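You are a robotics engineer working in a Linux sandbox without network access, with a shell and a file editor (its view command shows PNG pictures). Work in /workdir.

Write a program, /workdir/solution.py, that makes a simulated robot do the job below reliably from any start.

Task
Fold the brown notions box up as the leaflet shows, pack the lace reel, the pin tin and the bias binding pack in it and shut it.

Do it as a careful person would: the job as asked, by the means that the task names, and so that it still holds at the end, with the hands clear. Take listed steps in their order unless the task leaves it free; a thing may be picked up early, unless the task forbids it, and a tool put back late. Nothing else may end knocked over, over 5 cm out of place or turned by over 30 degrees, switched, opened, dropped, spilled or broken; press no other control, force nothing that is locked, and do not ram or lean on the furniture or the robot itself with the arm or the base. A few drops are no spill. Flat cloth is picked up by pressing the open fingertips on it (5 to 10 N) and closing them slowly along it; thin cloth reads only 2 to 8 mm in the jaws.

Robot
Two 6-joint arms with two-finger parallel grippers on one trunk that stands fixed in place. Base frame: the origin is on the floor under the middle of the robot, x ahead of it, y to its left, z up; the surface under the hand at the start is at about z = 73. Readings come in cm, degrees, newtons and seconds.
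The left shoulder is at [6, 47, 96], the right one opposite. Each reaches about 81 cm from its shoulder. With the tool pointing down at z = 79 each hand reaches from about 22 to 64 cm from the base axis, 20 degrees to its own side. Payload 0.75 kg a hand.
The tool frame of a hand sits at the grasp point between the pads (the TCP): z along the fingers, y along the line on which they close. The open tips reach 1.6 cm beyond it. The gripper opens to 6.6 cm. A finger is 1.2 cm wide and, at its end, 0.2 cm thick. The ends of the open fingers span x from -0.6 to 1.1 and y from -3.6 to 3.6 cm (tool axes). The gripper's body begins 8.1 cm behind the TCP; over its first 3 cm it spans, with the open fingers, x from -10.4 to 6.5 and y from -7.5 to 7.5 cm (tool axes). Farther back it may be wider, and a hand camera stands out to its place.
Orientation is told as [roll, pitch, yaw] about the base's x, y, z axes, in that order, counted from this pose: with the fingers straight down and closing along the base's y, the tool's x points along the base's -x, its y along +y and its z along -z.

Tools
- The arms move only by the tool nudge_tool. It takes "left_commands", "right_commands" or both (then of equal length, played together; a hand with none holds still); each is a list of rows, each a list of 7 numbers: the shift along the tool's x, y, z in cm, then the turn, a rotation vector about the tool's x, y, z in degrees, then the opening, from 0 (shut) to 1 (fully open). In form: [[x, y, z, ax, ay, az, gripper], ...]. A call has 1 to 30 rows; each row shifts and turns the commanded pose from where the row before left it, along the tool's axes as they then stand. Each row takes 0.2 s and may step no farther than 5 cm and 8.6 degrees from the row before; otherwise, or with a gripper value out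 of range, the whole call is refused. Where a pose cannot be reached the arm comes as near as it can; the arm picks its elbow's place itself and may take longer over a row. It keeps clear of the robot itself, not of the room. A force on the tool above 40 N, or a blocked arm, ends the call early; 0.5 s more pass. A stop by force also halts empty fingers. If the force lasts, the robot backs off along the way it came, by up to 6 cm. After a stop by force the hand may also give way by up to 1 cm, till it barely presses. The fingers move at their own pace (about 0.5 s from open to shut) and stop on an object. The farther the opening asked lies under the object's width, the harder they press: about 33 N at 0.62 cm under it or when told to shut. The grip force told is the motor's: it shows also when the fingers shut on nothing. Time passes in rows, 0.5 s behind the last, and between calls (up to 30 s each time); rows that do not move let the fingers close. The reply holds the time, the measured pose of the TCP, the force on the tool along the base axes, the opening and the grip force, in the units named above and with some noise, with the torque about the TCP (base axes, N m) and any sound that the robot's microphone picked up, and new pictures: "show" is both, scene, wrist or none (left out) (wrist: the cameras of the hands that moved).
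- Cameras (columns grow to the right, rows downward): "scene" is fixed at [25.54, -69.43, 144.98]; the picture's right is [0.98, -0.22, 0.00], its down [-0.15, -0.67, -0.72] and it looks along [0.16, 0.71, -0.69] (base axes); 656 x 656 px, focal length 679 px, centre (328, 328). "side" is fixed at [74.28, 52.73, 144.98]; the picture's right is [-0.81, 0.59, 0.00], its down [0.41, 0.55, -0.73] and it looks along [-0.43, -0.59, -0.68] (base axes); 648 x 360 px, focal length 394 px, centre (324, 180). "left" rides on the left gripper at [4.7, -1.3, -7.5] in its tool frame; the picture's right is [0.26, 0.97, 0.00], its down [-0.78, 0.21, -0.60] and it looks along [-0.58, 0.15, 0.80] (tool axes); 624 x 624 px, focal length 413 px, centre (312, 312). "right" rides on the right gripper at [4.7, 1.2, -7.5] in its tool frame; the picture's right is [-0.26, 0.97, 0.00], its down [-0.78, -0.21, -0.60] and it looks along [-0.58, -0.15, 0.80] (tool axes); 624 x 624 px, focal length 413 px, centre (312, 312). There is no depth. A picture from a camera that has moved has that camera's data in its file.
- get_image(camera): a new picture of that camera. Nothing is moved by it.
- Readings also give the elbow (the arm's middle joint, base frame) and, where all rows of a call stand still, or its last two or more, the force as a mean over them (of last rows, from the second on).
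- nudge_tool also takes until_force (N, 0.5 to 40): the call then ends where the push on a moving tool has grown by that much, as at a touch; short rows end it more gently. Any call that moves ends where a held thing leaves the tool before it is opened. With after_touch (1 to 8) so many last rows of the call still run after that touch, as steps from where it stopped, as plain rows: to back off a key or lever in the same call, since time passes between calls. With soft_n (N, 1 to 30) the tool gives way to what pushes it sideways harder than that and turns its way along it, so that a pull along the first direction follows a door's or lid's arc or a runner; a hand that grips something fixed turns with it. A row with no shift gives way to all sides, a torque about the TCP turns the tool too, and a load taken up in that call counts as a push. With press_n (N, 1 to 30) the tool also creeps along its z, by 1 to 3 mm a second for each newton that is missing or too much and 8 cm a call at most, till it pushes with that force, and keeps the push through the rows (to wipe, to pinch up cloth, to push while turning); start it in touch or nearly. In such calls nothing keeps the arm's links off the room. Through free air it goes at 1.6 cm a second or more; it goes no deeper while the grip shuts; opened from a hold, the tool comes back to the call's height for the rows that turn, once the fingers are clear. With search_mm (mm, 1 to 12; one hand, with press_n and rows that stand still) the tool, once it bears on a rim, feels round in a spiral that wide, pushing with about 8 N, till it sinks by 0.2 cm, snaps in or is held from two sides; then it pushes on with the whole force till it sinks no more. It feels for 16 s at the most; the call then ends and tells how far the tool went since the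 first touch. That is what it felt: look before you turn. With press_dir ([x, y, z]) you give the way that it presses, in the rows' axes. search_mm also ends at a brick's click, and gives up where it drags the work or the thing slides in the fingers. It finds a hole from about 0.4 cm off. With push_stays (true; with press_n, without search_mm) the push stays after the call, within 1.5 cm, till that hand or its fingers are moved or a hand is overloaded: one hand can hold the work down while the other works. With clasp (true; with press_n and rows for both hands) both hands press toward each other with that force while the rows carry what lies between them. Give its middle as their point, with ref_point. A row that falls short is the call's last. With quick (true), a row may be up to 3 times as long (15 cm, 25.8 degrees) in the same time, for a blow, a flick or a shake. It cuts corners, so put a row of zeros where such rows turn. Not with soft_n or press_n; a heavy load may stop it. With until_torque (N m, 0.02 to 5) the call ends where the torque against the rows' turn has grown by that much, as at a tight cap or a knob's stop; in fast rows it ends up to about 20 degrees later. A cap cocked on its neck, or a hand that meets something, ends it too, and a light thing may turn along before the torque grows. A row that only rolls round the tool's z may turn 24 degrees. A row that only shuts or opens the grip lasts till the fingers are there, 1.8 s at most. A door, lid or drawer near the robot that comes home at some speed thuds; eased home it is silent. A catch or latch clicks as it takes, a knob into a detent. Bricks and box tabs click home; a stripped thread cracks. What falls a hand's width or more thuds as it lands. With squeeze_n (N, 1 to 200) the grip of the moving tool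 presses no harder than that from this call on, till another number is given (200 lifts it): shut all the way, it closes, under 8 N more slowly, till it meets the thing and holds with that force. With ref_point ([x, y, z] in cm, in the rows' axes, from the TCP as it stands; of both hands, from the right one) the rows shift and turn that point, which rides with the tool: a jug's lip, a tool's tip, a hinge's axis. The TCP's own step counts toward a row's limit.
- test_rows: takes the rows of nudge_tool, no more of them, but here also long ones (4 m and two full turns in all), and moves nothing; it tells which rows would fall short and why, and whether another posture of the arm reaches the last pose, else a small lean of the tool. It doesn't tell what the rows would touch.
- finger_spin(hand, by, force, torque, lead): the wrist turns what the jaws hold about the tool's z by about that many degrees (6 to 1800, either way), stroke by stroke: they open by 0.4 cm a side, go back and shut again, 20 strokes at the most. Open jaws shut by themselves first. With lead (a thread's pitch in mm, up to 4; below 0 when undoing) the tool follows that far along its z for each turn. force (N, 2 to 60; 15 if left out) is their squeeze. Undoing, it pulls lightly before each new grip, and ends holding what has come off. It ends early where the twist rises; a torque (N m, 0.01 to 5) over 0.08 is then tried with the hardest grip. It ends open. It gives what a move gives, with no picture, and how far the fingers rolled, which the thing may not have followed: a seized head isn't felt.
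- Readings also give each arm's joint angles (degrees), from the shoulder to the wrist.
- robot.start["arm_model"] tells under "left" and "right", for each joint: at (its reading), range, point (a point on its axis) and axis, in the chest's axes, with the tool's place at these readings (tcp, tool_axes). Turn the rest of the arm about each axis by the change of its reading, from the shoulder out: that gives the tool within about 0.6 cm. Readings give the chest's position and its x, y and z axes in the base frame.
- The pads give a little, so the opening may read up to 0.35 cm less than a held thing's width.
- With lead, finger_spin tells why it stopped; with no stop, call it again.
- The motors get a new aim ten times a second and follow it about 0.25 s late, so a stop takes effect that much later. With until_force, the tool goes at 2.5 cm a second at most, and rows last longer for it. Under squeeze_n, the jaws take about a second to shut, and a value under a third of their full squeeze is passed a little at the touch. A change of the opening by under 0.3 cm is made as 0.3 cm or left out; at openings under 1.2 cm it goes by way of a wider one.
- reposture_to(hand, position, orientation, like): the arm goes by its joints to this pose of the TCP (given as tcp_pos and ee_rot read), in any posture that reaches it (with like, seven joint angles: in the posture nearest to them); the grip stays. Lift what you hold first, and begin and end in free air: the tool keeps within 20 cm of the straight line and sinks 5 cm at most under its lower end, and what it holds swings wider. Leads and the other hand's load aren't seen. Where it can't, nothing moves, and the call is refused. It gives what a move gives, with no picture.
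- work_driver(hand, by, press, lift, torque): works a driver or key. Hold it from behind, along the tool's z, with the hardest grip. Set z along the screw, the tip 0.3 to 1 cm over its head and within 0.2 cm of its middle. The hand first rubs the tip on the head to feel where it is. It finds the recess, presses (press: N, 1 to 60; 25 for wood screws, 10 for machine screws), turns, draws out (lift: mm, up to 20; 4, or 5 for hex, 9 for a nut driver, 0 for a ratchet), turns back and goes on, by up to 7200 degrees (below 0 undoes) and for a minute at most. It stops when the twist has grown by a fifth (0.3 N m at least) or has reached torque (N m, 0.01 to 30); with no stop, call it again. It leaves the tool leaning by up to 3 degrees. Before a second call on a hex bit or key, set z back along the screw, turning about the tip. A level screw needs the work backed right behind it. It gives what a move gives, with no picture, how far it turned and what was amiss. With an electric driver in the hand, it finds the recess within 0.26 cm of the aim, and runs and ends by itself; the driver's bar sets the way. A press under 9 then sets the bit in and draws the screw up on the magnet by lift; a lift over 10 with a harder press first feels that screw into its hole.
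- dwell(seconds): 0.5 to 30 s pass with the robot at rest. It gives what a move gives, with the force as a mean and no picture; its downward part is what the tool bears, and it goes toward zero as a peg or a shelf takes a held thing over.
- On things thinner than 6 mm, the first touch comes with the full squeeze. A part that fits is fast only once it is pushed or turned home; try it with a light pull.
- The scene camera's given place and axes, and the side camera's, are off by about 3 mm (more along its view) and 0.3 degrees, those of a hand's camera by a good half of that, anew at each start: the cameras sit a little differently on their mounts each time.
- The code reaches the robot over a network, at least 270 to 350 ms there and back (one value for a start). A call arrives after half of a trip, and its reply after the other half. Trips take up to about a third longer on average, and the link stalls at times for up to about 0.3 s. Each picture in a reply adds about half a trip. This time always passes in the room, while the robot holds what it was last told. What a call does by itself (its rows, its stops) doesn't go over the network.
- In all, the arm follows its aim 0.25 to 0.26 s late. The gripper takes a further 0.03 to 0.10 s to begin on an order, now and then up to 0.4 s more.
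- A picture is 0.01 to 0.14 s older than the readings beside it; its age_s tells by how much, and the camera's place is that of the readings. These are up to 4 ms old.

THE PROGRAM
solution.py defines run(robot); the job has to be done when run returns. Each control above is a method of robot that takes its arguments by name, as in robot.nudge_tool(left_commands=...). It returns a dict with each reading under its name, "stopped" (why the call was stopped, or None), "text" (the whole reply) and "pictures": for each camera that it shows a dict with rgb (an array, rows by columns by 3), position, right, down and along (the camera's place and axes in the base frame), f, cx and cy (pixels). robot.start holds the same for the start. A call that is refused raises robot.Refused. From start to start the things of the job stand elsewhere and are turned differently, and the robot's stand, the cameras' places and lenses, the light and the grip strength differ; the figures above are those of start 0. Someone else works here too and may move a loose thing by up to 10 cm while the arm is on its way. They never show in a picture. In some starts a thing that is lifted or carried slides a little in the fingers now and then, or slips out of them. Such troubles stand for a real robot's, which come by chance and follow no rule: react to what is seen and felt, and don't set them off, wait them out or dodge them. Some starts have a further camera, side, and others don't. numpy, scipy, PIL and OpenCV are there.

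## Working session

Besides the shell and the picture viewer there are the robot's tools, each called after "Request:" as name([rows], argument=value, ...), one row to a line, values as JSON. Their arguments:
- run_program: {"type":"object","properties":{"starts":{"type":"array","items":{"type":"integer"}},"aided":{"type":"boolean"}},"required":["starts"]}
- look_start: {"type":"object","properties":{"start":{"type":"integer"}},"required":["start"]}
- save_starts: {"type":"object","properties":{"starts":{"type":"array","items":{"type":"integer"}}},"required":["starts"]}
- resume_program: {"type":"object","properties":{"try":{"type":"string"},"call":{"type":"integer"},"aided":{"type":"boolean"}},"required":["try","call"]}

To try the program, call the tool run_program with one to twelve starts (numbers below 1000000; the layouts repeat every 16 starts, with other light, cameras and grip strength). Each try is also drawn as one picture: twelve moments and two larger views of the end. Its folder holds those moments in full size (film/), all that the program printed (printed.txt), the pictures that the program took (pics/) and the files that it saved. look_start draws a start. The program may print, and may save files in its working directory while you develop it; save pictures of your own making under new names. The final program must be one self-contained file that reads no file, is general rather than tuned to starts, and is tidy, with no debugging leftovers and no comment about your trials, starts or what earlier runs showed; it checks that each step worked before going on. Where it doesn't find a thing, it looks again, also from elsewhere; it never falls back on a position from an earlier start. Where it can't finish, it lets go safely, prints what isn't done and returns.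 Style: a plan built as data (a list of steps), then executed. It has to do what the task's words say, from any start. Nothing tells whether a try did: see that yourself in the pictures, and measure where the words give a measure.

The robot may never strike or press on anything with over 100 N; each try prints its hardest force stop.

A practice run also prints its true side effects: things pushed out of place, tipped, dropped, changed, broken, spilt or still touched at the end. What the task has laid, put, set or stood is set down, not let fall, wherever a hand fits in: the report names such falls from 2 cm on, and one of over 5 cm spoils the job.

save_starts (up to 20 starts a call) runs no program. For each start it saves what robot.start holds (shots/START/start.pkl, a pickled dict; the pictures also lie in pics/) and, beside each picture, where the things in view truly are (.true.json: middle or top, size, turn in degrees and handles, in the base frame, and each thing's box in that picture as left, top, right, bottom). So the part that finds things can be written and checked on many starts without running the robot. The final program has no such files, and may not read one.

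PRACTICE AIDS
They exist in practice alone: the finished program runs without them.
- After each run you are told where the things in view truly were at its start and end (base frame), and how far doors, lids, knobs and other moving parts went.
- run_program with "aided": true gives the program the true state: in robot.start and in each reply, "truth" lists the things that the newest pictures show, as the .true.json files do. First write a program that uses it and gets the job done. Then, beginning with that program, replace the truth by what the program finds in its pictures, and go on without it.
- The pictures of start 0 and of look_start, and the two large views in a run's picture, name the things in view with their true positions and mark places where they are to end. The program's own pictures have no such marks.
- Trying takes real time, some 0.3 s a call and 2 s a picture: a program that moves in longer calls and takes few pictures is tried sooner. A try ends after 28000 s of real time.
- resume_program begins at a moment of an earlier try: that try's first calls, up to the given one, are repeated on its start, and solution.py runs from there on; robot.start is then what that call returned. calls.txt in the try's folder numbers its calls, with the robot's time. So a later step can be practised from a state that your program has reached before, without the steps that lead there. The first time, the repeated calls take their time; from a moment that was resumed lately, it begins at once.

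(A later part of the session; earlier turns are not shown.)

View /workdir/runs/112_start0/film.png

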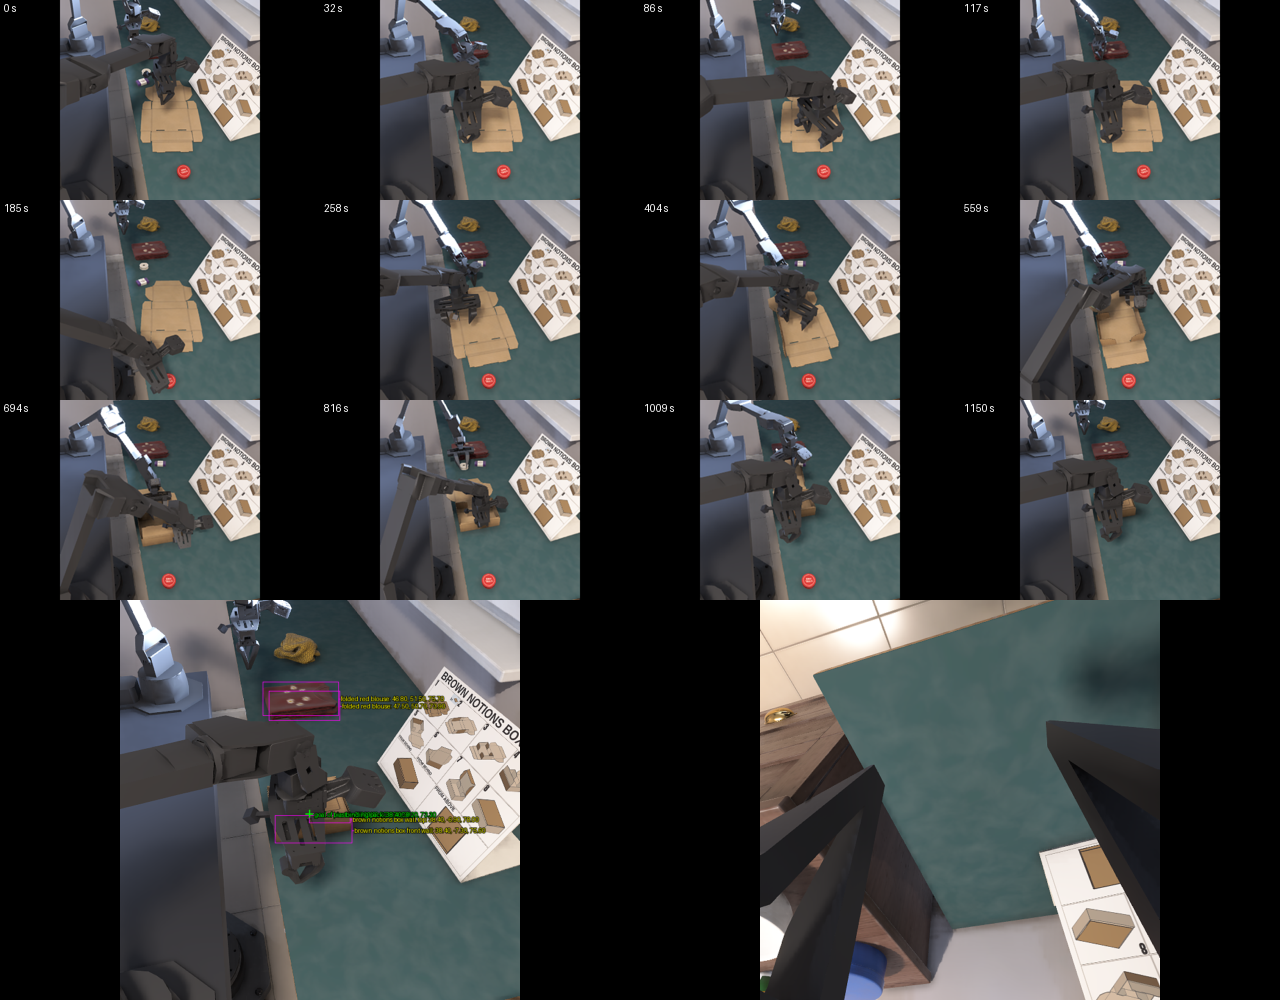

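```bash
cd /workdir && for s in 2 11 13; do echo == $s; cat runs/112_start$s/log.txt | sed -E 's/ WT=[0-9]+\/[0-9]+! IW=9[0-9]\/[0-9]+!//' | sed -E 's/ t=[0-9]+//; s/  +/ /g' | cut -c1-140; done
```

```text
== 2
0:find the blank #42 [46.2 -4.2 16.2] [ 0.4 -0.3 -0.8]
42:find the goods #55 [46.2 -4.2 16.2] [ 0.4 -0.3 -0.8]
55:get the pin tin out of the #68 [46.2 -4.2 16.2] [ 0.4 -0.3 -0.8]
68:get the bias binding pack #83 [46.2 -4.2 16.2] [ 0.4 -0.3 -0.8]
83:lay the blank ready #92 [ 40.5 -13.1 2.8] [ 0.3 -0.2 -0.2]
92:lay the blank ready #99 [ 39. -14. 0.7] [ 0.3 -0.3 -0.3]
99:lay the blank ready #106 [ 38.5 -14. 0.3] [ 0.3 -0.3 -0.7]
106:fold the near side up #126 [ 38.9 -14. 1. ] [ 0.3 -0.3 -1. ] LS=21/20
126:fold the near side up #137 [ 39. -14. 1.2] [ 0.3 -0.3 -0.8] LS=33/32
137:fold the near side up #144 [ 39. -14.1 1. ] [ 0.4 -0.3 -0. ] LS=67/68
144:fold the near side up #152 [ 39.3 -14. 1.7] [ 0.3 -0.2 -0.3] LS=81/80 LF=-6/-6 LB=-6/-6
152:fold the far side up #168 [ 39.4 -14. 1.8] [ 0.4 -0.2 -0.2]
168:fold the far side up #184 [ 38.1 -14.3 -1. ] [ 0.3 -0.2 -1. ] RS=16/13
184:fold the far side up #195 [ 37.4 -14.3 -2.5] [ 0.3 -0.2 -0.5] RS=25/24
195:fold the far side up #202 [ 37.4 -14.4 -3. ] [ 0.4 -0.2 -1. ] RS=68/67
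202:fold the far side up #210 [ 37.3 -14.4 -3. ] [ 0.4 -0.2 -1. ] RS=81/80 RF=-5/-5 RB=-5
210:fold the near front ear in #217 [ 37.2 -14.4 -3.2] [ 0.3 -0.2 -1.2] LF=79/80
217:fold the far front ear in #223 [ 37.2 -14.4 -3. ] [ 0.3 -0.2 -1. ] RF=80/80
223:fold the near back ear in #230 [ 37.1 -14.4 -3.1] [ 0.2 -0.2 -1.1] LB=85/84
230:fold the far back ear in #237 [ 37.2 -14.4 -3.1] [ 0.3 -0.2 -1.1] RB=83/83
237:lift the inner wall #254 [ 37.1 -14.4 -3. ] [ 0.2 -0.2 -1. ] IW=13/12
254:lift the inner wall #265 [ 37.2 -14.4 -3. ] [ 0.3 -0.2 -1. ] IW=22/20
265:fold the front wall up #273 [ 37.1 -14.4 -3.1] [ 0.2 -0.2 -0.1] LS=82/78! FW=41/40 IW=30/30
273:crease the wall top #280 [ 37.2 -14.5 -3.1] [ 0.3 -0.3 -1.1] LS=82/78! WT=34/40! IW=25/22
280:roll the inner wall over #292 [ 37.1 -14.4 -3.1] [ 0.2 -0.2 -1.1] LS=83/87! RS=85/86 FW=38/35 WT=33/40! IW=26/22!
roll the inner wall over: the inner wall does not close
295:roll the inner wall over #307 [ 37.3 -12.8 -3.4] [ 0.3 1.3 -1.4] LS=93/90 LF=82/87! RF=80/85! FW=48/49 WT=39/46! IW=29/46!
roll the inner wall over: the inner wall does not close
309:roll the inner wall over #321 [ 37.5 -11.9 1.7] [ 0.1 1.3 -0.3] LS=89/88 RS=89/89 LF=89/86 RF=89/86 FW=90/50! WT=70/46! IW=110/55!
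 #332 heard: click, click
321:lock the tabs #339 [38.2 -6.4 0.5] [ 0.1 -0.1 -1.5]
339:set the far back ear squar #346 [38.5 -6.5 1.2] [ 0.3 -0.2 -0.8] LS=93 RS=92/90 RB=88/88
346:set the near back ear squa #351 [38.3 -6.6 1.1] [ 0.2 -0.3 -0.9] LS=90/89 LB=91/89
351:fold the back wall up #366 [38.1 -6.7 -0.9] [ 0.3 -0.3 -0.9] BW=33/34
366:crease the far wing #373 [38. -6.5 -0.1] [ 0.2 -0.2 -1.1] RS=89/90 RW=57
373:crease the far wing #381 [37.7 -6.4 1.9] [ 0.3 -0.2 -1.1] RW=98
381:crease the near wing #388 [ 39.1 -9.1 -14. ] [ 0.3 -0.2 -1. ] LW=59
388:crease the near wing #396 [ 39.4 -9.4 -17.3] [ 0.2 -0.1 -1.3] LS=86/89 LW=102
396:crease the flap #403 [38.1 -6.4 -0.7] [ 0.3 0. -0.7] BW=27/26 RW=101 FL=50/48
403:stand the box ready for pa #409 [38.1 -0.2 0. ] [ 0.3 -0.3 -1. ]
409:pack the lace reel #424 [37.9 -0.2 -0.7] [ 0.4 -0.2 -0.7] LS=89/89 LB=88/89
424:pack the pin tin #439 [37.9 -0.2 -0.6] [ 0.4 -0.2 -0.6]
439:pack the bias binding pack #454 [37.9 -0.2 -0.8] [ 0.4 -0.2 -0.8]
454:shut the lid #480 [37.9 -0.4 -0.9] [ 0.4 -0.2 -0.9] BW=101/26! LID=79/92! FL=82/88!
The box is folded, packed and shut.
== 11
0:find the blank #42 [ 41.8 4.3 -34.3] [ 0.3 -0.3 -0.3]
42:find the goods #56 [ 41.8 4.3 -34.3] [ 0.3 -0.3 -0.3]
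56:get the pin tin out of the #69 [ 41.8 4.3 -34.3] [ 0.3 -0.3 -0.3]
69:get the bias binding pack #84 [ 41.8 4.3 -34.3] [ 0.3 -0.3 -0.3]
84:lay the blank ready #94 [ 38.6 -10.1 -9.9] [ 0.1 -0.5 0.1]
94:lay the blank ready #101 [ 38.7 -13.5 -2.4] [ 0. -0.4 -0.4]
101:fold the near side up #120 [ 39. -13.6 -2.6] [ 0.1 -0.3 -0.6] LS=21/19
120:fold the near side up #131 [ 39.1 -13.6 -2.5] [ 0.2 -0.3 -0.5] LS=33/32
131:fold the near side up #138 [ 39.4 -13.7 -2. ] [ 0.2 -0.3 0. ] LS=68/67
138:fold the near side up #146 [ 39.5 -13.7 -1.8] [ 0.2 -0.4 0.2] LS=80/79 LF=-5/-6 LB=-5/-6
146:fold the far side up #162 [ 39.5 -13.8 -1.9] [ 0.2 -0.4 0.1] RS=9/8
162:fold the far side up #173 [ 39.5 -13.8 -1.9] [ 0.2 -0.4 0.1] RS=22/18!
173:fold the far side up #185 [ 39.2 -13.8 -2.7] [ 0.2 -0.4 -0.7] RS=25/23
185:fold the far side up #192 [ 38.9 -13.8 -3.4] [ 0.1 -0.4 -0.4] RS=66/67
192:fold the far side up #200 [ 38.6 -13.9 -3.9] [ 0.2 -0.4 0.1] RS=80/80 RB=-5
200:fold the near front ear in #207 [ 38.3 -13.9 -4.1] [ 0. -0.4 -0.1] LF=79/79
207:fold the far front ear in #213 [ 38.4 -13.9 -4.4] [ 0.2 -0.3 -0.4] RF=79/79
213:fold the near back ear in #220 [ 37.6 -13.9 -5.8] [ 0.2 -0.2 0.2] LB=82/82
220:fold the far back ear in #227 [ 37.5 -14. -6.3] [ 0.2 -0.3 -0.3] RB=83/83
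227:lift the inner wall #243 [ 37.5 -13.9 -6.2] [ 0.2 -0.3 -0.2] IW=11/13
243:lift the inner wall #254 [ 37.5 -13.9 -6.2] [ 0.1 -0.3 -0.2] IW=31/28
254:fold the front wall up #262 [ 37.8 -13.9 -5.5] [ 0.1 -0.4 -0.5] FW=39/39
262:crease the wall top #269 [ 37.8 -13.8 -5.4] [ 0.1 -0.3 -0.4] WT=40/39 IW=21/23
269:roll the inner wall over #282 [ 37.8 -14. -5.6] [ 0.1 -0.5 -0.6] LS=89/86 RS=89/86 LF=89/80! RF=89/80! FW=90/33! WT=70/39! IW=110/23!
 #294 heard: click, click
282:lock the tabs #301 [38. -6.6 -0. ] [-0.1 -0.4 -1. ]
301:set the far back ear squar #308 [38.3 -6.7 0.1] [ 0.1 -0.4 -0.9] RB=88/88
308:set the near back ear squa #313 [38.2 -6.7 -0.3] [ 0.3 -0.3 -0.3] LB=90/89 WT=87/83!
313:fold the back wall up #328 [38.1 -6.6 -0.5] [ 0.1 -0.2 -0.5] BW=34/34
328:crease the far wing #335 [38. -6.5 -0.1] [ 0.1 -0.3 -0.1] RW=58
335:crease the far wing #343 [37.7 -6.4 2.6] [ 0.2 -0.3 -0.4] LID=3 RW=93
343:crease the near wing #350 [ 39. -9.3 -14.1] [ 0.2 -0.3 -0.1] BW=30/31 LID=0 LW=59
350:crease the near wing #358 [ 39.6 -9.9 -19. ] [ 0.1 -0.4 0. ]
358:crease the near wing #366 [ 39.7 -10. -19.4] [ 0.1 -0.3 -0.4] BW=35/34
366:crease the near wing #374 [ 39.5 -9.9 -17.7] [ 0.2 -0.3 -0.7] LB=86/88 LW=104
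374:crease the flap #381 [38.1 -6.3 0.2] [0.2 0.3 0.2] BW=30/29 FL=45/48
381:stand the box ready for pa #387 [38.2 -0.5 0. ] [ 0.3 -0.4 0. ]
387:pack the lace reel #402 [37.9 -0.5 -0.4] [ 0.2 -0.4 -0.4] RW=96/94
402:pack the pin tin #417 [38. -0.4 -0.3] [ 0.3 -0.3 -0.3]
417:pack the bias binding pack #432 [37.8 -0.6 0.3] [ 0.1 -0.5 0.3] WT=89/82!
432:shut the lid #458 [37.9 -0.8 -0.6] [ 0.1 -0.6 -0.6] RS=92/90 BW=102/29! LID=77/94! FL=84/86
The box is folded, packed and shut.
== 13
0:find the blank #42 [37.7 -3.9 34.9] [-0.4 0.4 -0.1]
42:find the goods #56 [37.7 -3.9 34.9] [-0.4 0.4 -0.1]
56:get the pin tin out of the #69 [37.7 -3.9 34.9] [-0.4 0.4 -0.1]
69:get the bias binding pack #84 [37.7 -3.9 34.9] [-0.4 0.4 -0.1]
 #90 stopped in row 9 (left hand): the force on the tool passed its limit at 40 N (the readings are from after the 
84:lay the blank ready #90 [37.7 -3.8 34.9] [-0.4 0.5 -0.1]
lay the blank ready: stopped in row 9 (left hand): the force on the tool passed its limit at 40 N (the readings are from after the stop); th
96:lay the blank ready #104 [ 39.6 -13.2 8.1] [-0.3 0.4 0.1]
104:lay the blank ready #111 [ 39.1 -14.2 3.2] [-0.3 0.4 0.2]
111:lay the blank ready #118 [ 39. -14.3 2.1] [-0.3 0.4 0.1]
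118:lay the blank ready #125 [ 38.7 -14.1 1.1] [-0.3 0.4 0.1]
125:fold the near side up #146 [ 39.1 -14.2 1.6] [-0.3 0.4 0.6] LS=22/20
146:fold the near side up #157 [ 39.2 -14.3 1.7] [-0.3 0.3 0.7] LS=34/32
157:fold the near side up #164 [ 39.6 -14.3 2.2] [-0.1 0.4 0.2] LS=66/67
164:fold the near side up #172 [ 40.2 -14.2 3.4] [-0.2 0.4 0.4] LS=80/80 LF=-5/-5 LB=-5/-5
172:fold the far side up #199 [ 39.2 -14.1 2.2] [-0.3 0.4 0.2]
199:fold the far side up #215 [ 39.1 -14.3 1.7] [-0.2 0.3 0.7] RS=24/20
215:fold the far side up #226 [ 38.2 -14.6 -0.4] [-0.2 0.3 0.6] RS=29/28
226:fold the far side up #233 [ 38.1 -14.6 -0.8] [-0.2 0.4 0.2] RS=68/68
233:fold the far side up #241 [ 38.1 -14.7 -0.9] [-0.2 0.3 0.1] RS=81/80 RF=-4/-4 RB=-5
241:fold the near front ear in #248 [ 37.9 -14.7 -1.2] [-0.2 0.4 0.8] LF=79/80
248:fold the far front ear in #254 [ 37.8 -14.8 -1.4] [-0.3 0.3 0.6] RF=80/80
254:fold the near back ear in #261 [ 37.8 -14.7 -1.2] [-0.3 0.4 0.8] LB=83/84
261:fold the far back ear in #268 [ 37.8 -14.8 -1.2] [-0.3 0.3 0.8] RB=82/82
268:lift the inner wall #284 [ 37.9 -14.8 -1.1] [-0.3 0.3 0.9] IW=11/11
284:lift the inner wall #295 [ 37.9 -14.7 -1.1] [-0.3 0.4 0.9] IW=23/20
295:fold the front wall up #303 [ 37.9 -14.7 -1.1] [-0.4 0.4 -0.1] FW=40/40 IW=33/30
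303:crease the wall top #310 [ 38. -14.8 -0.9] [-0.3 0.3 0.1] FW=36/33 WT=35/42! IW=26/22!
310:roll the inner wall over #322 [ 37.9 -14.7 -0.8] [-0.3 0.4 0.2] LS=85/87 RS=87/87 WT=37/42!
roll the inner wall over: the inner wall does not close
325:roll the inner wall over #342 [ 37.9 -14.7 -1.1] [-0.4 0.4 -0.1] LS=92/88! RS=97/87! LF=84/86 FW=53/48! WT=42/49! IW=26/42!
roll the inner wall over: the inner wall does not close
345:roll the inner wall over #358 [ 37.7 -13.7 0.8] [-0.6 1.4 1.8] LS=95/88! RS=86/87 FW=45/49! WT=46/49 IW=38/46!
roll the inner wall over: the inner wall does not close
361:roll the inner wall over #375 [ 38. -12.9 2.6] [-0.5 1.6 1.6] LS=89/91 RS=89/88 LF=89/88 RF=89/86 FW=90/50! WT=70/49! IW=110/53!
 #384 heard: click, click
375:lock the tabs #391 [38.2 -6.4 0.2] [-0.6 0.3 0.2]
391:set the far back ear squar #398 [38.5 -6.4 0.2] [-0.4 0.3 0.2] LS=92 RB=87/88
398:set the near back ear squa #403 [38.2 -6.4 -0.6] [-0.4 0.4 0.4] LS=89/89 LB=92/89
403:fold the back wall up #418 [38.1 -6.7 -1.1] [-0.3 0.2 -0.1] BW=33/34
418:crease the far wing #425 [38. -6.6 -0.6] [-0.4 0.3 0.4] RW=57
425:crease the far wing #433 [37.6 -6.5 1.5] [-0.4 0.3 0.5] RW=91
433:crease the near wing #440 [ 38.8 -9.3 -14.6] [-0.4 0.3 0.4] LW=59/59
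440:crease the near wing #448 [ 39.4 -9.7 -19.2] [-0.4 0.4 -0.2] LW=87/88
448:crease the flap #455 [38. -6.8 -1. ] [-0.4 0.3 0. ] BW=26/27 FL=46/48
455:stand the box ready for pa #461 [38. -0.2 -0.4] [-0.4 0.4 0.6]
461:pack the lace reel #476 [37.9 -0.4 -0.7] [-0.4 0.2 0.3] LB=88/89 LW=84/88!
476:pack the pin tin #491 [37.9 -0.2 -0.6] [-0.4 0.4 0.4] LW=84/88! RW=95/94
491:pack the bias binding pack #506 [37.8 -0.4 -0.9] [-0.5 0.2 0.1] LW=84/88!
506:shut the lid #532 [37.9 -0.4 -0.9] [-0.4 0.4 0.1] LS=92/90 IW=95/88! BW=88/89 LID=94/93 FL=63/87!
The box is folded, packed and shut.
```

```bash
cd /workdir && cat > dev/tr.sh <<'E'
#!/bin/bash
# tr.sh run from to
awk -v a=$2 -v b=$3 '$1>=a && $1<=b' /workdir/runs/$1/trace.txt | sed -E 's/^([0-9]+) .{14} /\1 /; s/ pn= / /; s/\[ +/[/g; s/ +/ /g; s/ \]/]/g' | cut -c1-175
E
chmod +x dev/tr.sh; echo s2; dev/tr.sh 112_start2 281 321; echo s13;  dev/tr.sh 112_start13 318 324;  dev/tr.sh 112_start13 334 342; dev/tr.sh 112_start13 353 358;  dev/tr.sh 112_start13 368 375
```

```text
s2
281 l rows=8 tip=[38.77 12.33 82.94] off=[0.03 0.19 -0.06] rot=[0.3 0.3 0.3] F=[-1. -1. -7.] w=6.59 g=0.0 
282 l rows=23 tip=[37.15 -11.49 79.93] off=[-0.14 0.18 -0.09] rot=[0.5 0.1 -0.3] F=[-7. 8. 4.] w=6.59 g=0.0 
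283 l rows=11 tip=[37.16 -11.66 77.68] off=[-0.14 0.01 -0.07] rot=[-0.2 0.5 -0.1] F=[-7. 8. 23.] w=4.46 g=0.1 
284 r rows=2 tip=[31.1 -24.96 87.94] off=[-0.22 0.09 -0.04] rot=[0.1 -0.2 0.1] F=[2. 2. -2.] w=6.58 g=0.1 
286 r rows=12 tip=[41.56 -29.53 81.53] off=[-0.18 -0.01 -0.04] rot=[-0.4 0.1 0.3] F=[2. 1. 3.] w=6.58 g=0.0 
287 r rows=7 tip=[41.68 -25.93 78.35] off=[-0.24 0.1 -0.12] rot=[-0.3 0.1 0.4] F=[-6. -2. 3.] w=6.58 g=0.1 
288 r rows=17 tip=[41.83 -19.91 77.91] off=[-0.42 0.07 -0.34] rot=[-0. 0.3 -0.] F=[-1. -3. -5.] w=4.88 g=1.4 
289 r rows=15 tip=[41.93 -19.59 76.01] off=[-0.33 0.18 -0.19] rot=[-0.1 0.5 0.] F=[-9. -7. 5.] w=4.03 g=0.5 
290 r rows=7 tip=[42.27 -20.24 75.17] off=[0.03 0.17 0.22] rot=[0.1 -0.1 0.3] F=[-0. -1. 1.] w=2.5 g=2.8 stopped in row 7 (right hand): the held 
291 l rows=2 tip=[37.23 -11.69 77.55] off=[-0.07 -0.01 -0.18] rot=[-0. 0.3 -0.2] F=[-3. 3. 15.] w=4.59 g=0.1 
292 r rows=10 tip=[42.42 -20.59 75.2] off=[0.2 0.64 0.35] rot=[0.6 -0.7 0.4] F=[8. 7. -1.] w=1.57 g=17.3 
293 r rows=8 tip=[42.6 -20.92 78.57] off=[0.38 0.31 0.72] rot=[0.7 -1.1 -0.2] F=[2. 2. -6.] w=6.59 g=0.1 
294 r rows=6 tip=[42.26 -21.08 92.57] off=[0.04 0.15 0.57] rot=[0.7 -0.9 0.1] F=[-1. 0. -5.] w=6.59 g=0.1 
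295 r rows=0 tip=[42.28 -21.3 92.07] off=[0.08 -0.05 0.07] rot=[0.1 -0.1 0.1] F=[-6. -4. 1.] w=6.59 g=0.0 
296 l rows=6 tip=[37.59 -11.92 84.08] off=[0.28 -0.24 1.06] rot=[-0.8 -1. -0.] F=[8. -10. -8.] w=4.85 g=0.1 
297 l rows=0 tip=[37.37 -11.67 83.08] off=[0.06 0. 0.08] rot=[0.1 0. 0.1] F=[1. -1. 3.] w=4.85 g=0.1 
298 l rows=3 tip=[37.13 -11.41 79.87] off=[-0.08 0.17 -0.16] rot=[0.4 0. 0.1] F=[-7. 8. 6.] w=6.59 g=0.0 
299 l rows=11 tip=[37.13 -11.63 77.56] off=[-0.07 -0.05 -0.18] rot=[-0.2 0.2 -0.2] F=[-8. 10. 23.] w=4.38 g=0.0 
300 r rows=6 tip=[31.46 -25.04 88.07] off=[0.25 -0.08 0.1] rot=[0. -0.1 0.2] F=[8. 6. -1.] w=6.59 g=0.0 
302 r rows=12 tip=[42.15 -25.99 82.4] off=[0.07 -0.04 -0.03] rot=[-0.1 -0.1 0.2] F=[2. 1. 4.] w=6.59 g=0.1 
303 r rows=6 tip=[42.06 -23.83 78.22] off=[-0.13 0.12 -0.02] rot=[-0.1 0.1 0.5] F=[0. 0. 3.] w=6.59 g=0.1 
304 r rows=16 tip=[42.53 -19.21 77.34] off=[0.01 -0.84 -0.61] rot=[-0.7 0.7 -0.7] F=[-2. -6. -8.] w=4.74 g=2.9 
305 r rows=15 tip=[42.69 -19.17 75.83] off=[0.18 -0.89 -0.38] rot=[-0.9 0.5 -0.5] F=[-9. -11. 3.] w=4.03 g=2.4 
306 r rows=7 tip=[43.14 -19.32 75.19] off=[0.63 -0.41 0.24] rot=[-0.1 -0.6 0.1] F=[3. -2. 9.] w=2.45 g=4.4 
307 r rows=10 tip=[43.16 -19.62 75.11] off=[0.69 0.11 0.26] rot=[0.5 -0.8 0.8] F=[9. 5. 5.] w=1.38 g=21.9 
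308 r rows=8 tip=[42.52 -19.72 77.84] off=[0.08 0.02 -0.01] rot=[-0. 0.2 0.1] F=[5. 4. -4.] w=6.59 g=0.1 
309 r rows=6 tip=[42.3 -19.85 91.78] off=[-0.14 -0.1 -0.22] rot=[-0.2 0.2 0.] F=[0. -1. -6.] w=6.59 g=0.1 
310 l rows=6 tip=[37.28 -11.53 82.77] off=[0.07 0.06 -0.23] rot=[0.1 -0. 0.2] F=[8. -9. -8.] w=4.78 g=0.0 
311 l rows=3 tip=[37.3 -9.88 79.82] off=[-0.2 0.18 -0.21] rot=[0.2 -0.2 -0.2] F=[-7. 8. 5.] w=6.59 g=0.1 
312 l rows=11 tip=[37.28 -10.08 77.56] off=[-0.21 -0.02 -0.19] rot=[-0.3 -0. -0.6] F=[-8. 8. 23.] w=4.35 g=0.2 
313 r rows=7 tip=[30.38 -23.24 87.42] off=[0.12 0.09 -0.05] rot=[-0. -0.1 -0.2] F=[7. 7. -2.] w=6.59 g=0.0 
315 r rows=13 tip=[43.4 -23.97 81.88] off=[-0. -0.08 0.05] rot=[-0.4 -0.2 0.2] F=[2. 1. 5.] w=6.59 g=0.1 
316 r rows=6 tip=[43.14 -21.36 77.21] off=[-0.17 0.03 -0.1] rot=[-0.1 0.1 0.4] F=[-8. -3. 4.] w=6.59 g=0.0 
317 r rows=15 tip=[43.21 -17.82 76.72] off=[0.04 -0.91 -0.46] rot=[-0.4 0.8 -0.9] F=[-10. -13. 3.] w=4.29 g=3.2 
318 r rows=12 tip=[43.39 -17.66 75.72] off=[0.21 -0.76 -0.49] rot=[-0.9 0.4 -0.] F=[-1. -1. 0.] w=4.03 g=1.3 stopped in row 12 (right hand): the held 
319 l rows=2 tip=[37.38 -10.13 77.52] off=[-0.12 -0.07 -0.22] rot=[-0.2 -0.4 -0.4] F=[0. 0. 13.] w=4.51 g=0.0 
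320 r rows=7 tip=[43.8 -17.38 75.54] off=[0.57 0.14 0.58] rot=[0.4 -0.8 0.2] F=[6. 2. 3.] w=2.46 g=2.9 
321 r rows=10 tip=[43.72 -17.76 75.32] off=[0.46 0.58 0.47] rot=[0.7 -1.1 1.2] F=[9. 7. 0.] w=0.86 g=19.3 
s13
318 r rows=17 tip=[42.95 -20.19 77.97] off=[-0.31 -0.12 -0.21] rot=[-0.2 0.4 0.2] F=[-1. -1. -6.] w=4.8 g=0.9 
319 r rows=15 tip=[42.96 -19.84 76.06] off=[-0.31 0.06 -0.15] rot=[-0.1 0.3 0.2] F=[-6. -7. 6.] w=3.94 g=1.3 
320 r rows=7 tip=[43.33 -20.48 75.21] off=[0.05 0.06 0.25] rot=[0.3 -0.4 0.4] F=[-3. -3. -0.] w=2.48 g=2.2 stopped in row 7 (right hand): the held 
321 l rows=2 tip=[37.95 -12.05 77.51] off=[-0.07 -0.08 -0.23] rot=[-0.1 0.2 -0.2] F=[-1. -1. 13.] w=4.62 g=0.1 
322 r rows=10 tip=[43.43 -20.76 75.18] off=[0.16 0.61 0.33] rot=[0.5 -0.5 0.5] F=[8. 6. 2.] w=1.71 g=19.8 
323 r rows=8 tip=[43.47 -21.11 78.46] off=[0.2 0.26 0.61] rot=[0.3 -0.5 -0.] F=[1. 1. -7.] w=6.57 g=0.1 
324 r rows=6 tip=[43.35 -21.26 92.65] off=[0.06 0.11 0.65] rot=[0.5 -0.9 0.1] F=[1. 1. -5.] w=6.57 g=0.2 
334 r rows=6 tip=[30.01 -22.03 95.21] off=[-0.07 -0.11 -0.1] rot=[0. 0.2 0.2] F=[0. -0. -4.] w=6.57 g=0.0 
336 r rows=17 tip=[43.22 -27.08 82.68] off=[0.01 -0.1 -0.] rot=[-0.1 0.1 0.] F=[3. 0. 4.] w=6.57 g=0.1 
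337 r rows=6 tip=[42.93 -24.93 78.24] off=[-0.3 0.14 -0.13] rot=[-0.3 0.3 0.8] F=[-1. 0. 4.] w=6.57 g=0.1 
338 r rows=16 tip=[43.04 -20.16 77.62] off=[-0.29 -0.11 -0.35] rot=[-0.2 0.7 0.1] F=[-1. -4. -6.] w=4.68 g=1.5 
339 r rows=15 tip=[43.04 -19.86 76.08] off=[-0.3 0.1 -0.13] rot=[-0.1 0.3 0.2] F=[-7. -8. 3.] w=4.0 g=1.1 
340 r rows=7 tip=[43.38 -20.43 75.18] off=[0.03 0.18 0.23] rot=[0.2 -0.2 0.7] F=[-4. -2. 0.] w=2.51 g=2.1 stopped in row 7 (right hand): the held 
341 l rows=2 tip=[37.98 -12.01 77.49] off=[0.09 -0.09 -0.25] rot=[-0.1 0.1 -0.1] F=[3. -3. 12.] w=4.59 g=0.1 
342 r rows=10 tip=[43.48 -20.73 75.2] off=[0.14 0.7 0.35] rot=[0.7 -0.5 0.9] F=[7. 6. 2.] w=1.61 g=19.2 
353 r rows=6 tip=[43.17 -23.5 77.6] off=[-0.2 0.09 -0.05] rot=[-0.2 0.3 0.1] F=[-4. -1. 4.] w=6.6 g=0.1 
354 r rows=16 tip=[43.26 -19.48 77.07] off=[-0.03 -0.72 -0.37] rot=[-0.6 0.9 -0.5] F=[-7. -8. 4.] w=4.43 g=2.8 
355 r rows=12 tip=[43.36 -19.61 75.95] off=[0.06 -0.87 -0.26] rot=[-0.7 0.6 -0.7] F=[-9. -12. 5.] w=4.03 g=2.6 
356 r rows=7 tip=[43.87 -19.87 75.11] off=[0.52 -0.48 0.16] rot=[-0.1 -0.7 -0.1] F=[-3. -4. -0.] w=2.51 g=2.8 stopped in row 7 (right hand): the held 
357 l rows=2 tip=[38.02 -12.01 77.51] off=[0.02 -0.04 -0.23] rot=[-0.1 0.2 0.] F=[2. -1. 13.] w=4.59 g=0.0 
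358 r rows=10 tip=[43.97 -20.19 75.14] off=[0.61 0.01 0.29] rot=[0.4 -0.8 -0.] F=[10. 5. 0.] w=1.43 g=19.4 
368 r rows=11 tip=[44.06 -24.58 81.77] off=[0.07 -0.08 -0.01] rot=[-0.3 -0.3 0.2] F=[2. 0. 3.] w=6.57 g=0.1 
369 r rows=6 tip=[43.75 -22.15 77.06] off=[-0.12 0.03 -0.06] rot=[-0.1 0.1 0.2] F=[-8. -2. 4.] w=6.57 g=0.1 
370 r rows=15 tip=[43.73 -18.72 76.71] off=[0.06 -0.87 -0.37] rot=[-0.5 0.8 -0.7] F=[-11. -11. 4.] w=4.19 g=2.9 
371 r rows=11 tip=[43.86 -18.86 75.83] off=[0.2 -1.07 -0.37] rot=[-0.6 0.8 -0.7] F=[-5. -4. -0.] w=3.91 g=0.9 stopped in row 10 (right hand): the held 
372 l rows=2 tip=[37.95 -10.72 77.39] off=[0.24 0.18 -0.34] rot=[0.1 0.1 0.3] F=[-4. 5. 14.] w=4.53 g=0.1 
373 r rows=1 tip=[43.96 -18.68 75.93] off=[0.29 -0.89 -0.27] rot=[-0.5 0.6 -0.7] F=[-6. -9. 0.] w=3.97 g=2.7 
374 r rows=7 tip=[44.55 -18.38 75.83] off=[0.81 0.05 0.87] rot=[0.5 -1.2 0.1] F=[7. -0. 6.] w=2.42 g=3.9 
375 r rows=10 tip=[44.58 -18.76 75.68] off=[0.79 0.48 0.83] rot=[0.9 -1.4 1.1] F=[9. 6. 4.] w=0.87 g=25.3 
```

```bash
cd /workdir && echo s0; dev/tr.sh 112_start0 320 326; dev/tr.sh 112_start0 338 366; echo s2; dev/tr.sh 112_start2 274 279; echo s11; dev/tr.sh 112_start11 263 268; echo s13; dev/tr.sh 112_start13 304 309
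```

```text
s0
320 r rows=7 tip=[37.31 -27.36 81.94] off=[-0.03 -0.11 0.01] rot=[-0.1 0.2 -0.2] F=[2. 0. 4.] w=2.98 g=0.0 
321 r rows=11 tip=[37.41 -25.84 75.85] off=[0.01 -0.58 0.01] rot=[-0.2 0.3 0.1] F=[-8. -10. 10.] w=0.25 g=33.0 
322 r rows=15 tip=[37.45 -25.96 75.87] off=[0.06 -0.35 0.2] rot=[-0.4 0.5 -0.1] F=[-8. -11. 9.] w=0.21 g=33.3 
323 r rows=16 tip=[37.29 -24.58 81.99] off=[-0.13 -0.17 -0.05] rot=[0.1 0.7 0.2] F=[-1. 0. -7.] w=2.98 g=0.0 
324 r rows=2 tip=[37.34 -24.51 85.] off=[-0.09 -0.1 -0.] rot=[0.2 0.1 0.] F=[0. -0. -7.] w=2.98 g=0.1 
325 r rows=3 tip=[32.12 -25.1 87.94] off=[-0.02 0.16 -0.04] rot=[0.1 -0. 0.5] F=[6. 6. -1.] w=6.57 g=0.0 
338 lock the tabs l rows=6 tip=[37.84 -11.83 81.85] off=[-0.11 -0.09 -0.14] rot=[0.1 -0.2 -0.] F=[9. -8. -9.] w=4.77 g=0.1 
339 lock the tabs l rows=5 tip=[31.23 -1.81 83.77] off=[0.05 -0.07 -0.22] rot=[0.2 0.1 -0.3] F=[5. -6. -8.] w=4.77 g=0.1 
340 lock the tabs r rows=10 tip=[43.74 -13.44 75.01] off=[0.24 -0.33 0.16] rot=[-0.2 -0.1 -0.2] F=[-7. -8. 12.] w=0.82 g=20.9 
341 lock the tabs l rows=11 tip=[32.27 -9.03 83.77] off=[-0.14 -0.02 0.08] rot=[0.3 -0. -0.2] F=[-4. 9. 3.] w=6.55 g=0.1 
343 lock the tabs l rows=11 tip=[32.24 -15.32 79.] off=[-0.32 -0.02 0.01] rot=[0.4 -0.1 -0.1] F=[-4. 8. 6.] w=0.0 g=26.4 
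344 lock the tabs r rows=4 tip=[43.75 -13.42 75.01] off=[0.24 -0.31 0.16] rot=[-0.1 -0. -0.1] F=[-4. -6. 13.] w=0.82 g=20.5 
345 lock the tabs l rows=4 tip=[32.33 -15.5 78.84] off=[-0.23 -0.19 0.23] rot=[-0.4 0.4 -0.] F=[-5. 8. 18.] w=0.0 g=25.5 
346 lock the tabs l rows=3 tip=[32.35 -15.55 78.84] off=[-0.22 -0.24 0.23] rot=[-0.6 0.2 0.] F=[-4. 7. 24.] w=0.0 g=25.9 
347 lock the tabs l rows=3 tip=[32.38 -15.59 78.81] off=[-0.18 -0.28 0.19] rot=[-0.6 0.2 -0.2] F=[-4. 9. 28.] w=0.0 g=25.3 
348 lock the tabs l rows=3 tip=[32.41 -15.61 78.78] off=[-0.15 -0.3 0.17] rot=[-0.6 0.5 0.1] F=[-3. 5. 31.] w=0.0 g=25.5 
349 lock the tabs l rows=3 tip=[32.23 -15.73 79.02] off=[-0.32 -0.41 0.41] rot=[-0.7 0.7 -0.2] F=[0. 1. -1.] w=0.0 g=0.1 stopped in row 3 (left hand): the force 
350 lock the tabs r rows=2 tip=[43.57 -13.1 75.02] off=[0.08 -0. 0.17] rot=[-0. 0.1 0.1] F=[-10. -9. 2.] w=0.84 g=21.4 
351 lock the tabs l rows=3 tip=[32.53 -13.31 81.42] off=[0.55 -0.13 0.84] rot=[-0.7 -0.6 0.2] F=[5. -12. -8.] w=0.0 g=0.0 
352 lock the tabs l rows=5 tip=[32.35 -12.93 93.] off=[0.36 0.25 0.98] rot=[-0.6 -0.7 0.5] F=[1. -2. -6.] w=0.0 g=0.0 
353 lock the tabs l rows=0 tip=[31.88 -13.13 91.88] off=[-0.08 0.04 -0.12] rot=[-0. 0.4 -0.] F=[-5. 9. 4.] w=0.0 g=0.0 
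354 lock the tabs r rows=5 tip=[43.68 -12.95 74.98] off=[0.17 0.14 0.13] rot=[0.2 -0.2 0.1] F=[0. 0. 0.] w=0.84 g=21.1 
355 lock the tabs l rows=8 tip=[32.31 -8.54 83.67] off=[-0.04 -0. -0.03] rot=[0.1 0.2 0.2] F=[0. -2. 4.] w=6.59 g=0.0 
357 lock the tabs l rows=11 tip=[32.59 -14.8 78.9] off=[-0.06 0.09 -0.1] rot=[0.3 -0. -0.2] F=[-4. 8. 5.] w=0.0 g=25.3 
358 lock the tabs r rows=4 tip=[43.62 -13. 74.95] off=[0.12 0.1 0.1] rot=[0.1 -0. 0.1] F=[-1. -1. 2.] w=0.84 g=20.9 
359 lock the tabs l rows=4 tip=[32.67 -14.96 78.81] off=[0.02 -0.06 0.19] rot=[-0.4 0.1 0.1] F=[-3. 5. 17.] w=0.0 g=25.0 
360 lock the tabs l rows=3 tip=[32.69 -14.98 78.8] off=[0.04 -0.08 0.19] rot=[-0.6 0.3 -0.] F=[-3. 4. 22.] w=0.0 g=25.0 
361 lock the tabs l rows=3 tip=[32.69 -15. 78.78] off=[0.04 -0.1 0.17] rot=[-0.6 0.8 0.1] F=[-3. 6. 25.] w=0.0 g=25.9 
362 lock the tabs l rows=3 tip=[32.69 -15. 78.78] off=[0.04 -0.1 0.17] rot=[-0.7 0.6 0.1] F=[-2. 2. 28.] w=0.0 g=25.0 
363 lock the tabs l rows=3 tip=[32.7 -14.98 78.76] off=[0.05 -0.08 0.15] rot=[-0.7 0.9 0.2] F=[-3. 4. 33.] w=0.0 g=25.5 
364 lock the tabs r rows=7 tip=[43.74 -13.04 74.69] off=[0.23 0.05 0.84] rot=[0.3 -0.3 0.2] F=[-10. -10. 27.] w=0.84 g=22.0 click, click
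365 lock the tabs r rows=8 tip=[43.45 -13.11 73.34] off=[-0.04 -0.01 -0.51] rot=[-0.1 0.3 0.2] F=[1. 1. -5.] w=2.46 g=0.2 
366 lock the tabs l rows=13 tip=[33.01 -6.89 84.64] off=[0.34 -0.01 -0.05] rot=[0.4 0.1 0.1] F=[6. -10. -7.] w=0.0 g=26.0 
s2
274 r rows=7 tip=[36.39 -27.12 81.97] off=[-0.02 0. -0.03] rot=[-0.4 0.2 0.] F=[3. 0. 4.] w=3.01 g=0.0 
275 r rows=11 tip=[36.41 -25.23 75.81] off=[-0.12 -0.16 -0.14] rot=[-0.3 0. -0.1] F=[-7. -6. 7.] w=0.42 g=26.3 
276 r rows=15 tip=[36.4 -25.35 75.8] off=[-0.11 0.15 0.14] rot=[0.3 -0.1 -0.1] F=[-5. -7. 8.] w=0.35 g=25.7 
277 r rows=17 tip=[36.28 -24.54 81.92] off=[-0.27 -0.03 -0.16] rot=[-0.2 0.4 0.2] F=[-0. -1. -6.] w=2.98 g=0.1 
278 r rows=2 tip=[36.38 -24.53 84.87] off=[-0.19 -0.02 -0.13] rot=[-0. 0. 0.] F=[1. -1. -6.] w=2.98 g=0.0 
279 r rows=3 tip=[31.29 -24.9 87.95] off=[0.03 0.14 -0.03] rot=[-0. -0.2 0.] F=[6. 6. -1.] w=6.58 g=0.0 
s11
263 r rows=8 tip=[37.12 -26.64 81.92] off=[-0.09 -0.05 -0.02] rot=[-0.1 -0.1 0.2] F=[2. 1. 4.] w=2.99 g=0.1 
264 r rows=11 tip=[37.43 -24.81 75.77] off=[0.03 -0.15 -0.07] rot=[0. 0.1 -0.3] F=[-8. -5. 6.] w=0.39 g=26.6 
265 r rows=15 tip=[37.47 -24.69 75.89] off=[0.09 0.21 0.2] rot=[0.4 -0.4 -0.] F=[-4. -5. 5.] w=0.36 g=27.0 
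266 r rows=16 tip=[37.45 -23.77 82.03] off=[-0.04 -0.13 -0.04] rot=[0.4 0.2 -0.2] F=[1. 0. -7.] w=2.99 g=0.1 
267 r rows=2 tip=[37.5 -23.67 84.94] off=[0.01 -0.02 -0.06] rot=[0.3 0. -0.2] F=[0. 0. -6.] w=2.99 g=0.0 
268 r rows=3 tip=[30.47 -24.05 87.52] off=[0.1 0.05 0.05] rot=[-0.1 -0.2 0.] F=[6. 6. -2.] w=6.59 g=0.0 
s13
304 r rows=7 tip=[37.72 -27.36 81.98] off=[0.02 -0.09 -0.06] rot=[-0.3 0. -0.1] F=[2. 2. 4.] w=2.98 g=0.1 
305 r rows=11 tip=[37.65 -25.59 75.88] off=[-0.08 -0.16 -0.02] rot=[-0.1 0.2 0.3] F=[-9. -6. 7.] w=0.43 g=26.0 
306 r rows=15 tip=[37.7 -25.7 75.85] off=[-0.04 0.11 0.19] rot=[0.4 0. 0.3] F=[-6. -6. 8.] w=0.37 g=26.2 
307 r rows=16 tip=[37.6 -24.72 81.87] off=[-0.14 -0.14 -0.17] rot=[0. 0.6 -0.] F=[0. -0. -6.] w=2.98 g=0.0 
308 r rows=2 tip=[37.66 -24.77 84.84] off=[-0.09 -0.18 -0.16] rot=[-0.1 0.1 -0.1] F=[1. 0. -6.] w=2.98 g=0.0 
309 r rows=3 tip=[32.55 -25.52 87.91] off=[0.08 0.02 -0.06] rot=[-0.3 -0.1 0.3] F=[7. 7. -2.] w=6.6 g=0.1 
```

```bash
cd /workdir && sed -i 's/s\/^(\[0-9\]+) .{14} \/\\1 \/;/s\/^([0-9]+) .{13,14} ([lr] rows)\/\\1 \\2\/;/' dev/tr.sh; for x in "2 328 334" "11 288 296" "13 381 386"; do set -- $x; echo s$1; dev/tr.sh 112_start$1 $2 $3 | sed 's/rot=[^F]*//'; done; echo slide13; dev/tr.sh 112_start13 85 104 | sed 's/rot=[^F]*//'; echo tin0;  dev/tr.sh 112_start0 70 79| sed 's/rot=[^F]*//';  dev/tr.sh 112_start0 96 102| sed 's/rot=[^F]*//'; echo pack12;  dev/tr.sh 112_start12 69 78| sed 's/rot=[^F]*//'; dev/tr.sh 112_start12 95 101| sed 's/rot=[^F]*//'
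```

```text
s2
328 l rows=11 tip=[33.01 -15.15 78.97] off=[-0.03 0.09 -0.02] F=[-5. 9. 6.] w=0.0 g=19.7 
329 r rows=4 tip=[43.65 -12.9 75.29] off=[0.14 0.19 0.44] F=[-5. -6. 6.] w=0.83 g=19.6 
330 l rows=4 tip=[33.06 -15.3 78.79] off=[0.02 -0.06 0.18] F=[-3. 8. 19.] w=0.0 g=20.5 
331 l rows=3 tip=[33.08 -15.35 78.77] off=[0.04 -0.1 0.16] F=[-5. 8. 23.] w=0.0 g=19.9 
332 l rows=3 tip=[33.1 -15.29 78.69] off=[0.07 -0.04 0.08] F=[-5. 10. 29.] w=0.0 g=19.8 click, click
333 r rows=5 tip=[43.61 -12.9 75.2] off=[0.1 0.19 0.35] F=[-4. -3. 0.] w=2.5 g=0.1 
334 l rows=11 tip=[33. -7.3 84.55] off=[0.04 -0.06 -0.15] F=[5. -9. -7.] w=0.0 g=20.4 
s11
289 l rows=11 tip=[32.04 -14.57 78.88] off=[-0.11 0.09 -0.11] F=[-5. 8. 7.] w=0.0 g=20.8 
290 r rows=4 tip=[43.72 -13.01 75.23] off=[0.22 0.08 0.38] F=[-8. -7. 4.] w=0.86 g=11.2 
291 l rows=4 tip=[32.07 -14.76 78.7] off=[-0.08 -0.09 0.09] F=[-3. 6. 17.] w=0.0 g=20.8 
292 l rows=3 tip=[32.09 -14.76 78.68] off=[-0.06 -0.09 0.07] F=[-3. 6. 23.] w=0.0 g=20.5 
293 l rows=3 tip=[32.1 -14.74 78.66] off=[-0.05 -0.08 0.05] F=[-4. 7. 27.] w=0.0 g=21.0 
294 l rows=3 tip=[32.13 -14.73 78.63] off=[-0.03 -0.06 0.02] F=[-6. 11. 33.] w=0.0 g=20.2 click, click
295 r rows=5 tip=[43.79 -12.92 75.15] off=[0.27 0.18 0.3] F=[4. 2. -0.] w=2.5 g=0.0 
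296 l rows=12 tip=[32.37 -6.72 84.5] off=[0.12 -0.06 -0.2] F=[7. -10. -7.] w=0.0 g=20.3 
s13
382 l rows=11 tip=[32.79 -14.54 78.88] off=[-0.1 0.1 -0.12] F=[-4. 7. 6.] w=0.0 g=20.9 
383 r rows=4 tip=[43.74 -12.78 75.69] off=[0.23 0.31 0.84] F=[-9. -7. 9.] w=0.87 g=10.8 
384 l rows=4 tip=[32.82 -14.69 78.63] off=[-0.06 -0.05 0.03] F=[-5. 10. 18.] w=0.0 g=20.5 click, click
385 r rows=5 tip=[43.84 -12.83 75.53] off=[0.33 0.26 0.68] F=[-3. -3. 1.] w=2.48 g=0.0 
386 l rows=9 tip=[32.96 -6.58 84.54] off=[0.14 0.05 -0.16] F=[6. -10. -6.] w=0.0 g=20.9 
slide13
85 l rows=2 tip=[44.32 36.51 81.8] off=[-0.02 0.2 -0.2] F=[1. 0. -7.] w=6.6 g=0.0 
86 l rows=8 tip=[23.83 16.84 86.01] off=[0.03 0.11 -0.05] F=[1. -2. -6.] w=6.6 g=0.0 
88 l rows=10 tip=[31.59 15.98 74.47] off=[-0.04 0.26 -0.04] F=[0. -1. 4.] w=6.6 g=0.1 
89 r rows=12 tip=[40.77 -7.6 74.52] off=[-0.02 -0.13 -0.02] F=[1. 0. 3.] w=6.57 g=0.0 
90 l rows=27 tip=[32.14 15.44 73.69] off=[-12.62 9.66 0.17] F=[5. -6. -2.] w=6.6 g=0.1 stopped in row 9 (left hand): the force 
90 r rows=27 tip=[40.88 -7.94 73.95] off=[2.28 10.5 0.41] F=[-7. -7. 3.] w=6.57 g=0.0 stopped in row 9 (left hand): the force 
91 l rows=8 tip=[31.03 15.9 76.91] off=[-0.17 -0.11 0.42] F=[4. -6. -8.] w=6.6 g=0.0 
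92 l rows=7 tip=[30.94 15.99 92.4] off=[-0.27 -0.02 0.39] F=[1. -1. -5.] w=6.6 g=0.0 
93 l rows=0 tip=[31.24 16.04 91.99] off=[0.04 0.02 -0.01] F=[-4. 2. 1.] w=6.6 g=0.2 
94 r rows=8 tip=[40.6 -8.49 77.21] off=[0.31 0.49 0.5] F=[7. 8. -6.] w=6.57 g=0.1 
95 r rows=7 tip=[40.34 -8.83 92.33] off=[0.05 0.17 0.33] F=[1. 1. -6.] w=6.57 g=0.0 
96 r rows=0 tip=[40.3 -9.04 92.08] off=[0.02 -0.03 0.08] F=[0. 1. 4.] w=6.57 g=0.1 
97 l rows=6 tip=[23.64 16.79 86.01] off=[-0.12 0.03 -0.05] F=[-3. 5. 1.] w=6.6 g=0.1 
99 l rows=10 tip=[31.86 15.65 74.6] off=[-0. 0.1 0.09] F=[0. -1. 3.] w=6.6 g=0.1 
100 r rows=5 tip=[40.7 -7.85 74.68] off=[-0.07 -0.11 0.13] F=[1. 1. 3.] w=6.57 g=0.1 
101 l rows=27 tip=[44.49 5.49 73.66] off=[-0.04 -0.01 0.12] F=[-3. 4. 27.] w=6.6 g=0.1 
101 r rows=27 tip=[39.26 -19.32 73.61] off=[0.45 -0.58 0.09] F=[4. 2. 11.] w=6.54 g=0.1 
102 r rows=7 tip=[38.84 -19.05 81.84] off=[0.05 -0.3 -0.16] F=[-0. -1. -7.] w=6.57 g=0.2 
103 r rows=6 tip=[34.31 -22.48 86.87] off=[-0. -0.03 -0.11] F=[1. 0. -7.] w=6.57 g=0.0 
tin0
70 l rows=5 tip=[34.48 35.94 91.96] off=[-0.02 0.17 -0.04] F=[0. -1. -6.] w=6.55 g=0.0 
71 l rows=6 tip=[29.89 32.97 97.18] off=[-0.11 -0.03 -0.22] F=[2. -0. -6.] w=6.55 g=0.1 
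72 r rows=9 tip=[37.92 -37.11 81.64] off=[-0.04 -0.13 -0.02] F=[1. 1. 4.] w=6.59 g=0.0 
74 r rows=5 tip=[41.18 -36.16 73.55] off=[-0.44 -0.29 -0.15] F=[-4. -2. 5.] w=6.59 g=0.0 
75 r rows=7 tip=[41.28 -36.06 73.43] off=[-0.33 -0.19 -0.27] F=[-4. -2. 4.] w=0.0 g=0.1 
76 r rows=1 tip=[41.27 -36.01 75.5] off=[-0.34 -0.14 -0.2] F=[5. 2. -7.] w=0.0 g=0.0 
77 l rows=8 tip=[29.84 32.97 100.24] off=[-0.17 -0.02 -0.16] F=[1. -1. -5.] w=6.55 g=0.0 
78 r rows=3 tip=[40.98 -36.1 78.51] off=[-0.15 -0.08 -0.15] F=[9. 3. -6.] w=0.0 g=0.0 
79 r rows=6 tip=[40.85 -36.28 91.72] off=[-0.27 -0.26 -0.28] F=[1. 1. -6.] w=0.0 g=0.1 
96 r rows=5 tip=[33.36 -31.65 73.47] off=[-0.33 -0.43 -0.23] F=[-5. -3. 6.] w=6.59 g=0.2 
97 r rows=7 tip=[33.53 -31.66 73.47] off=[-0.18 -0.43 -0.23] F=[-2. -2. 1.] w=4.75 g=9.2 
98 r rows=1 tip=[33.39 -31.66 75.54] off=[-0.3 -0.43 -0.16] F=[1. 2. -7.] w=4.75 g=9.1 
99 r rows=3 tip=[33.65 -31.59 78.93] off=[-0.06 -0.36 -0.07] F=[-0. -2. -8.] w=4.75 g=9.2 
100 r rows=3 tip=[35.05 -38.19 79.72] off=[-0.03 -0.22 0.01] F=[8. 4. -7.] w=4.75 g=9.2 
101 r rows=3 tip=[35. -38.15 75.13] off=[-0.08 -0.18 -0.07] F=[1. 1. 3.] w=4.75 g=9.0 
102 r rows=2 tip=[34.88 -38.17 73.66] off=[-0.19 -0.19 -0.05] F=[0. -1. 4.] w=4.75 g=9.5 
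pack12
69 r rows=5 tip=[38.24 -38.33 91.8] off=[-0.09 -0.07 -0.19] F=[0. 0. -6.] w=6.6 g=0.0 
70 r rows=6 tip=[30.04 -33.12 97.39] off=[0.04 -0.12 -0.01] F=[1. -1. -6.] w=6.6 g=0.1 
71 l rows=12 tip=[34.73 23.92 81.38] off=[-0.02 0.06 -0.19] F=[-4. 4. 3.] w=6.6 g=0.0 
73 l rows=5 tip=[37.67 26.24 73.67] off=[-0.06 -0. 0.07] F=[2. -2. 3.] w=6.6 g=0.1 
74 l rows=7 tip=[37.6 26.31 73.53] off=[-0.13 0.07 -0.08] F=[-2. 1. 3.] w=0.0 g=15.4 
75 l rows=1 tip=[37.49 26.42 75.55] off=[-0.23 0.16 -0.06] F=[3. -2. -7.] w=0.0 g=16.1 
76 l rows=3 tip=[37.23 26.13 78.4] off=[-0.08 0.2 -0.16] F=[0. 0. -6.] w=0.0 g=14.9 
77 l rows=6 tip=[37.34 25.94 91.89] off=[0.02 0.01 -0.11] F=[0. -1. -6.] w=0.0 g=15.5 
78 r rows=8 tip=[30.03 -33.11 100.33] off=[0.03 -0.1 -0.07] F=[0. 0. -5.] w=6.6 g=0.1 
95 l rows=5 tip=[44.48 21.26 73.46] off=[-0.03 0.1 -0.14] F=[-2. 2. 4.] w=6.56 g=0.0 
96 l rows=7 tip=[44.56 21.29 73.37] off=[0.04 0.13 -0.24] F=[1. -0. 4.] w=3.92 g=9.0 
97 l rows=1 tip=[44.41 21.26 75.28] off=[-0.09 0.1 -0.33] F=[6. -4. -6.] w=3.92 g=9.0 
98 l rows=3 tip=[44.39 21.36 78.75] off=[-0.12 0.19 -0.24] F=[1. -0. -6.] w=3.92 g=8.7 
99 l rows=14 tip=[44.07 34.89 79.42] off=[-0.01 -0.09 -0.19] F=[9. -3. -4.] w=3.92 g=8.7 
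100 l rows=3 tip=[44.15 34.89 74.99] off=[0.06 -0.08 -0.12] F=[2. 0. 4.] w=3.92 g=9.0 
101 l rows=2 tip=[44.03 34.97 73.44] off=[-0.05 -0.01 -0.16] F=[0. 0. 5.] w=3.92 g=8.8 
```

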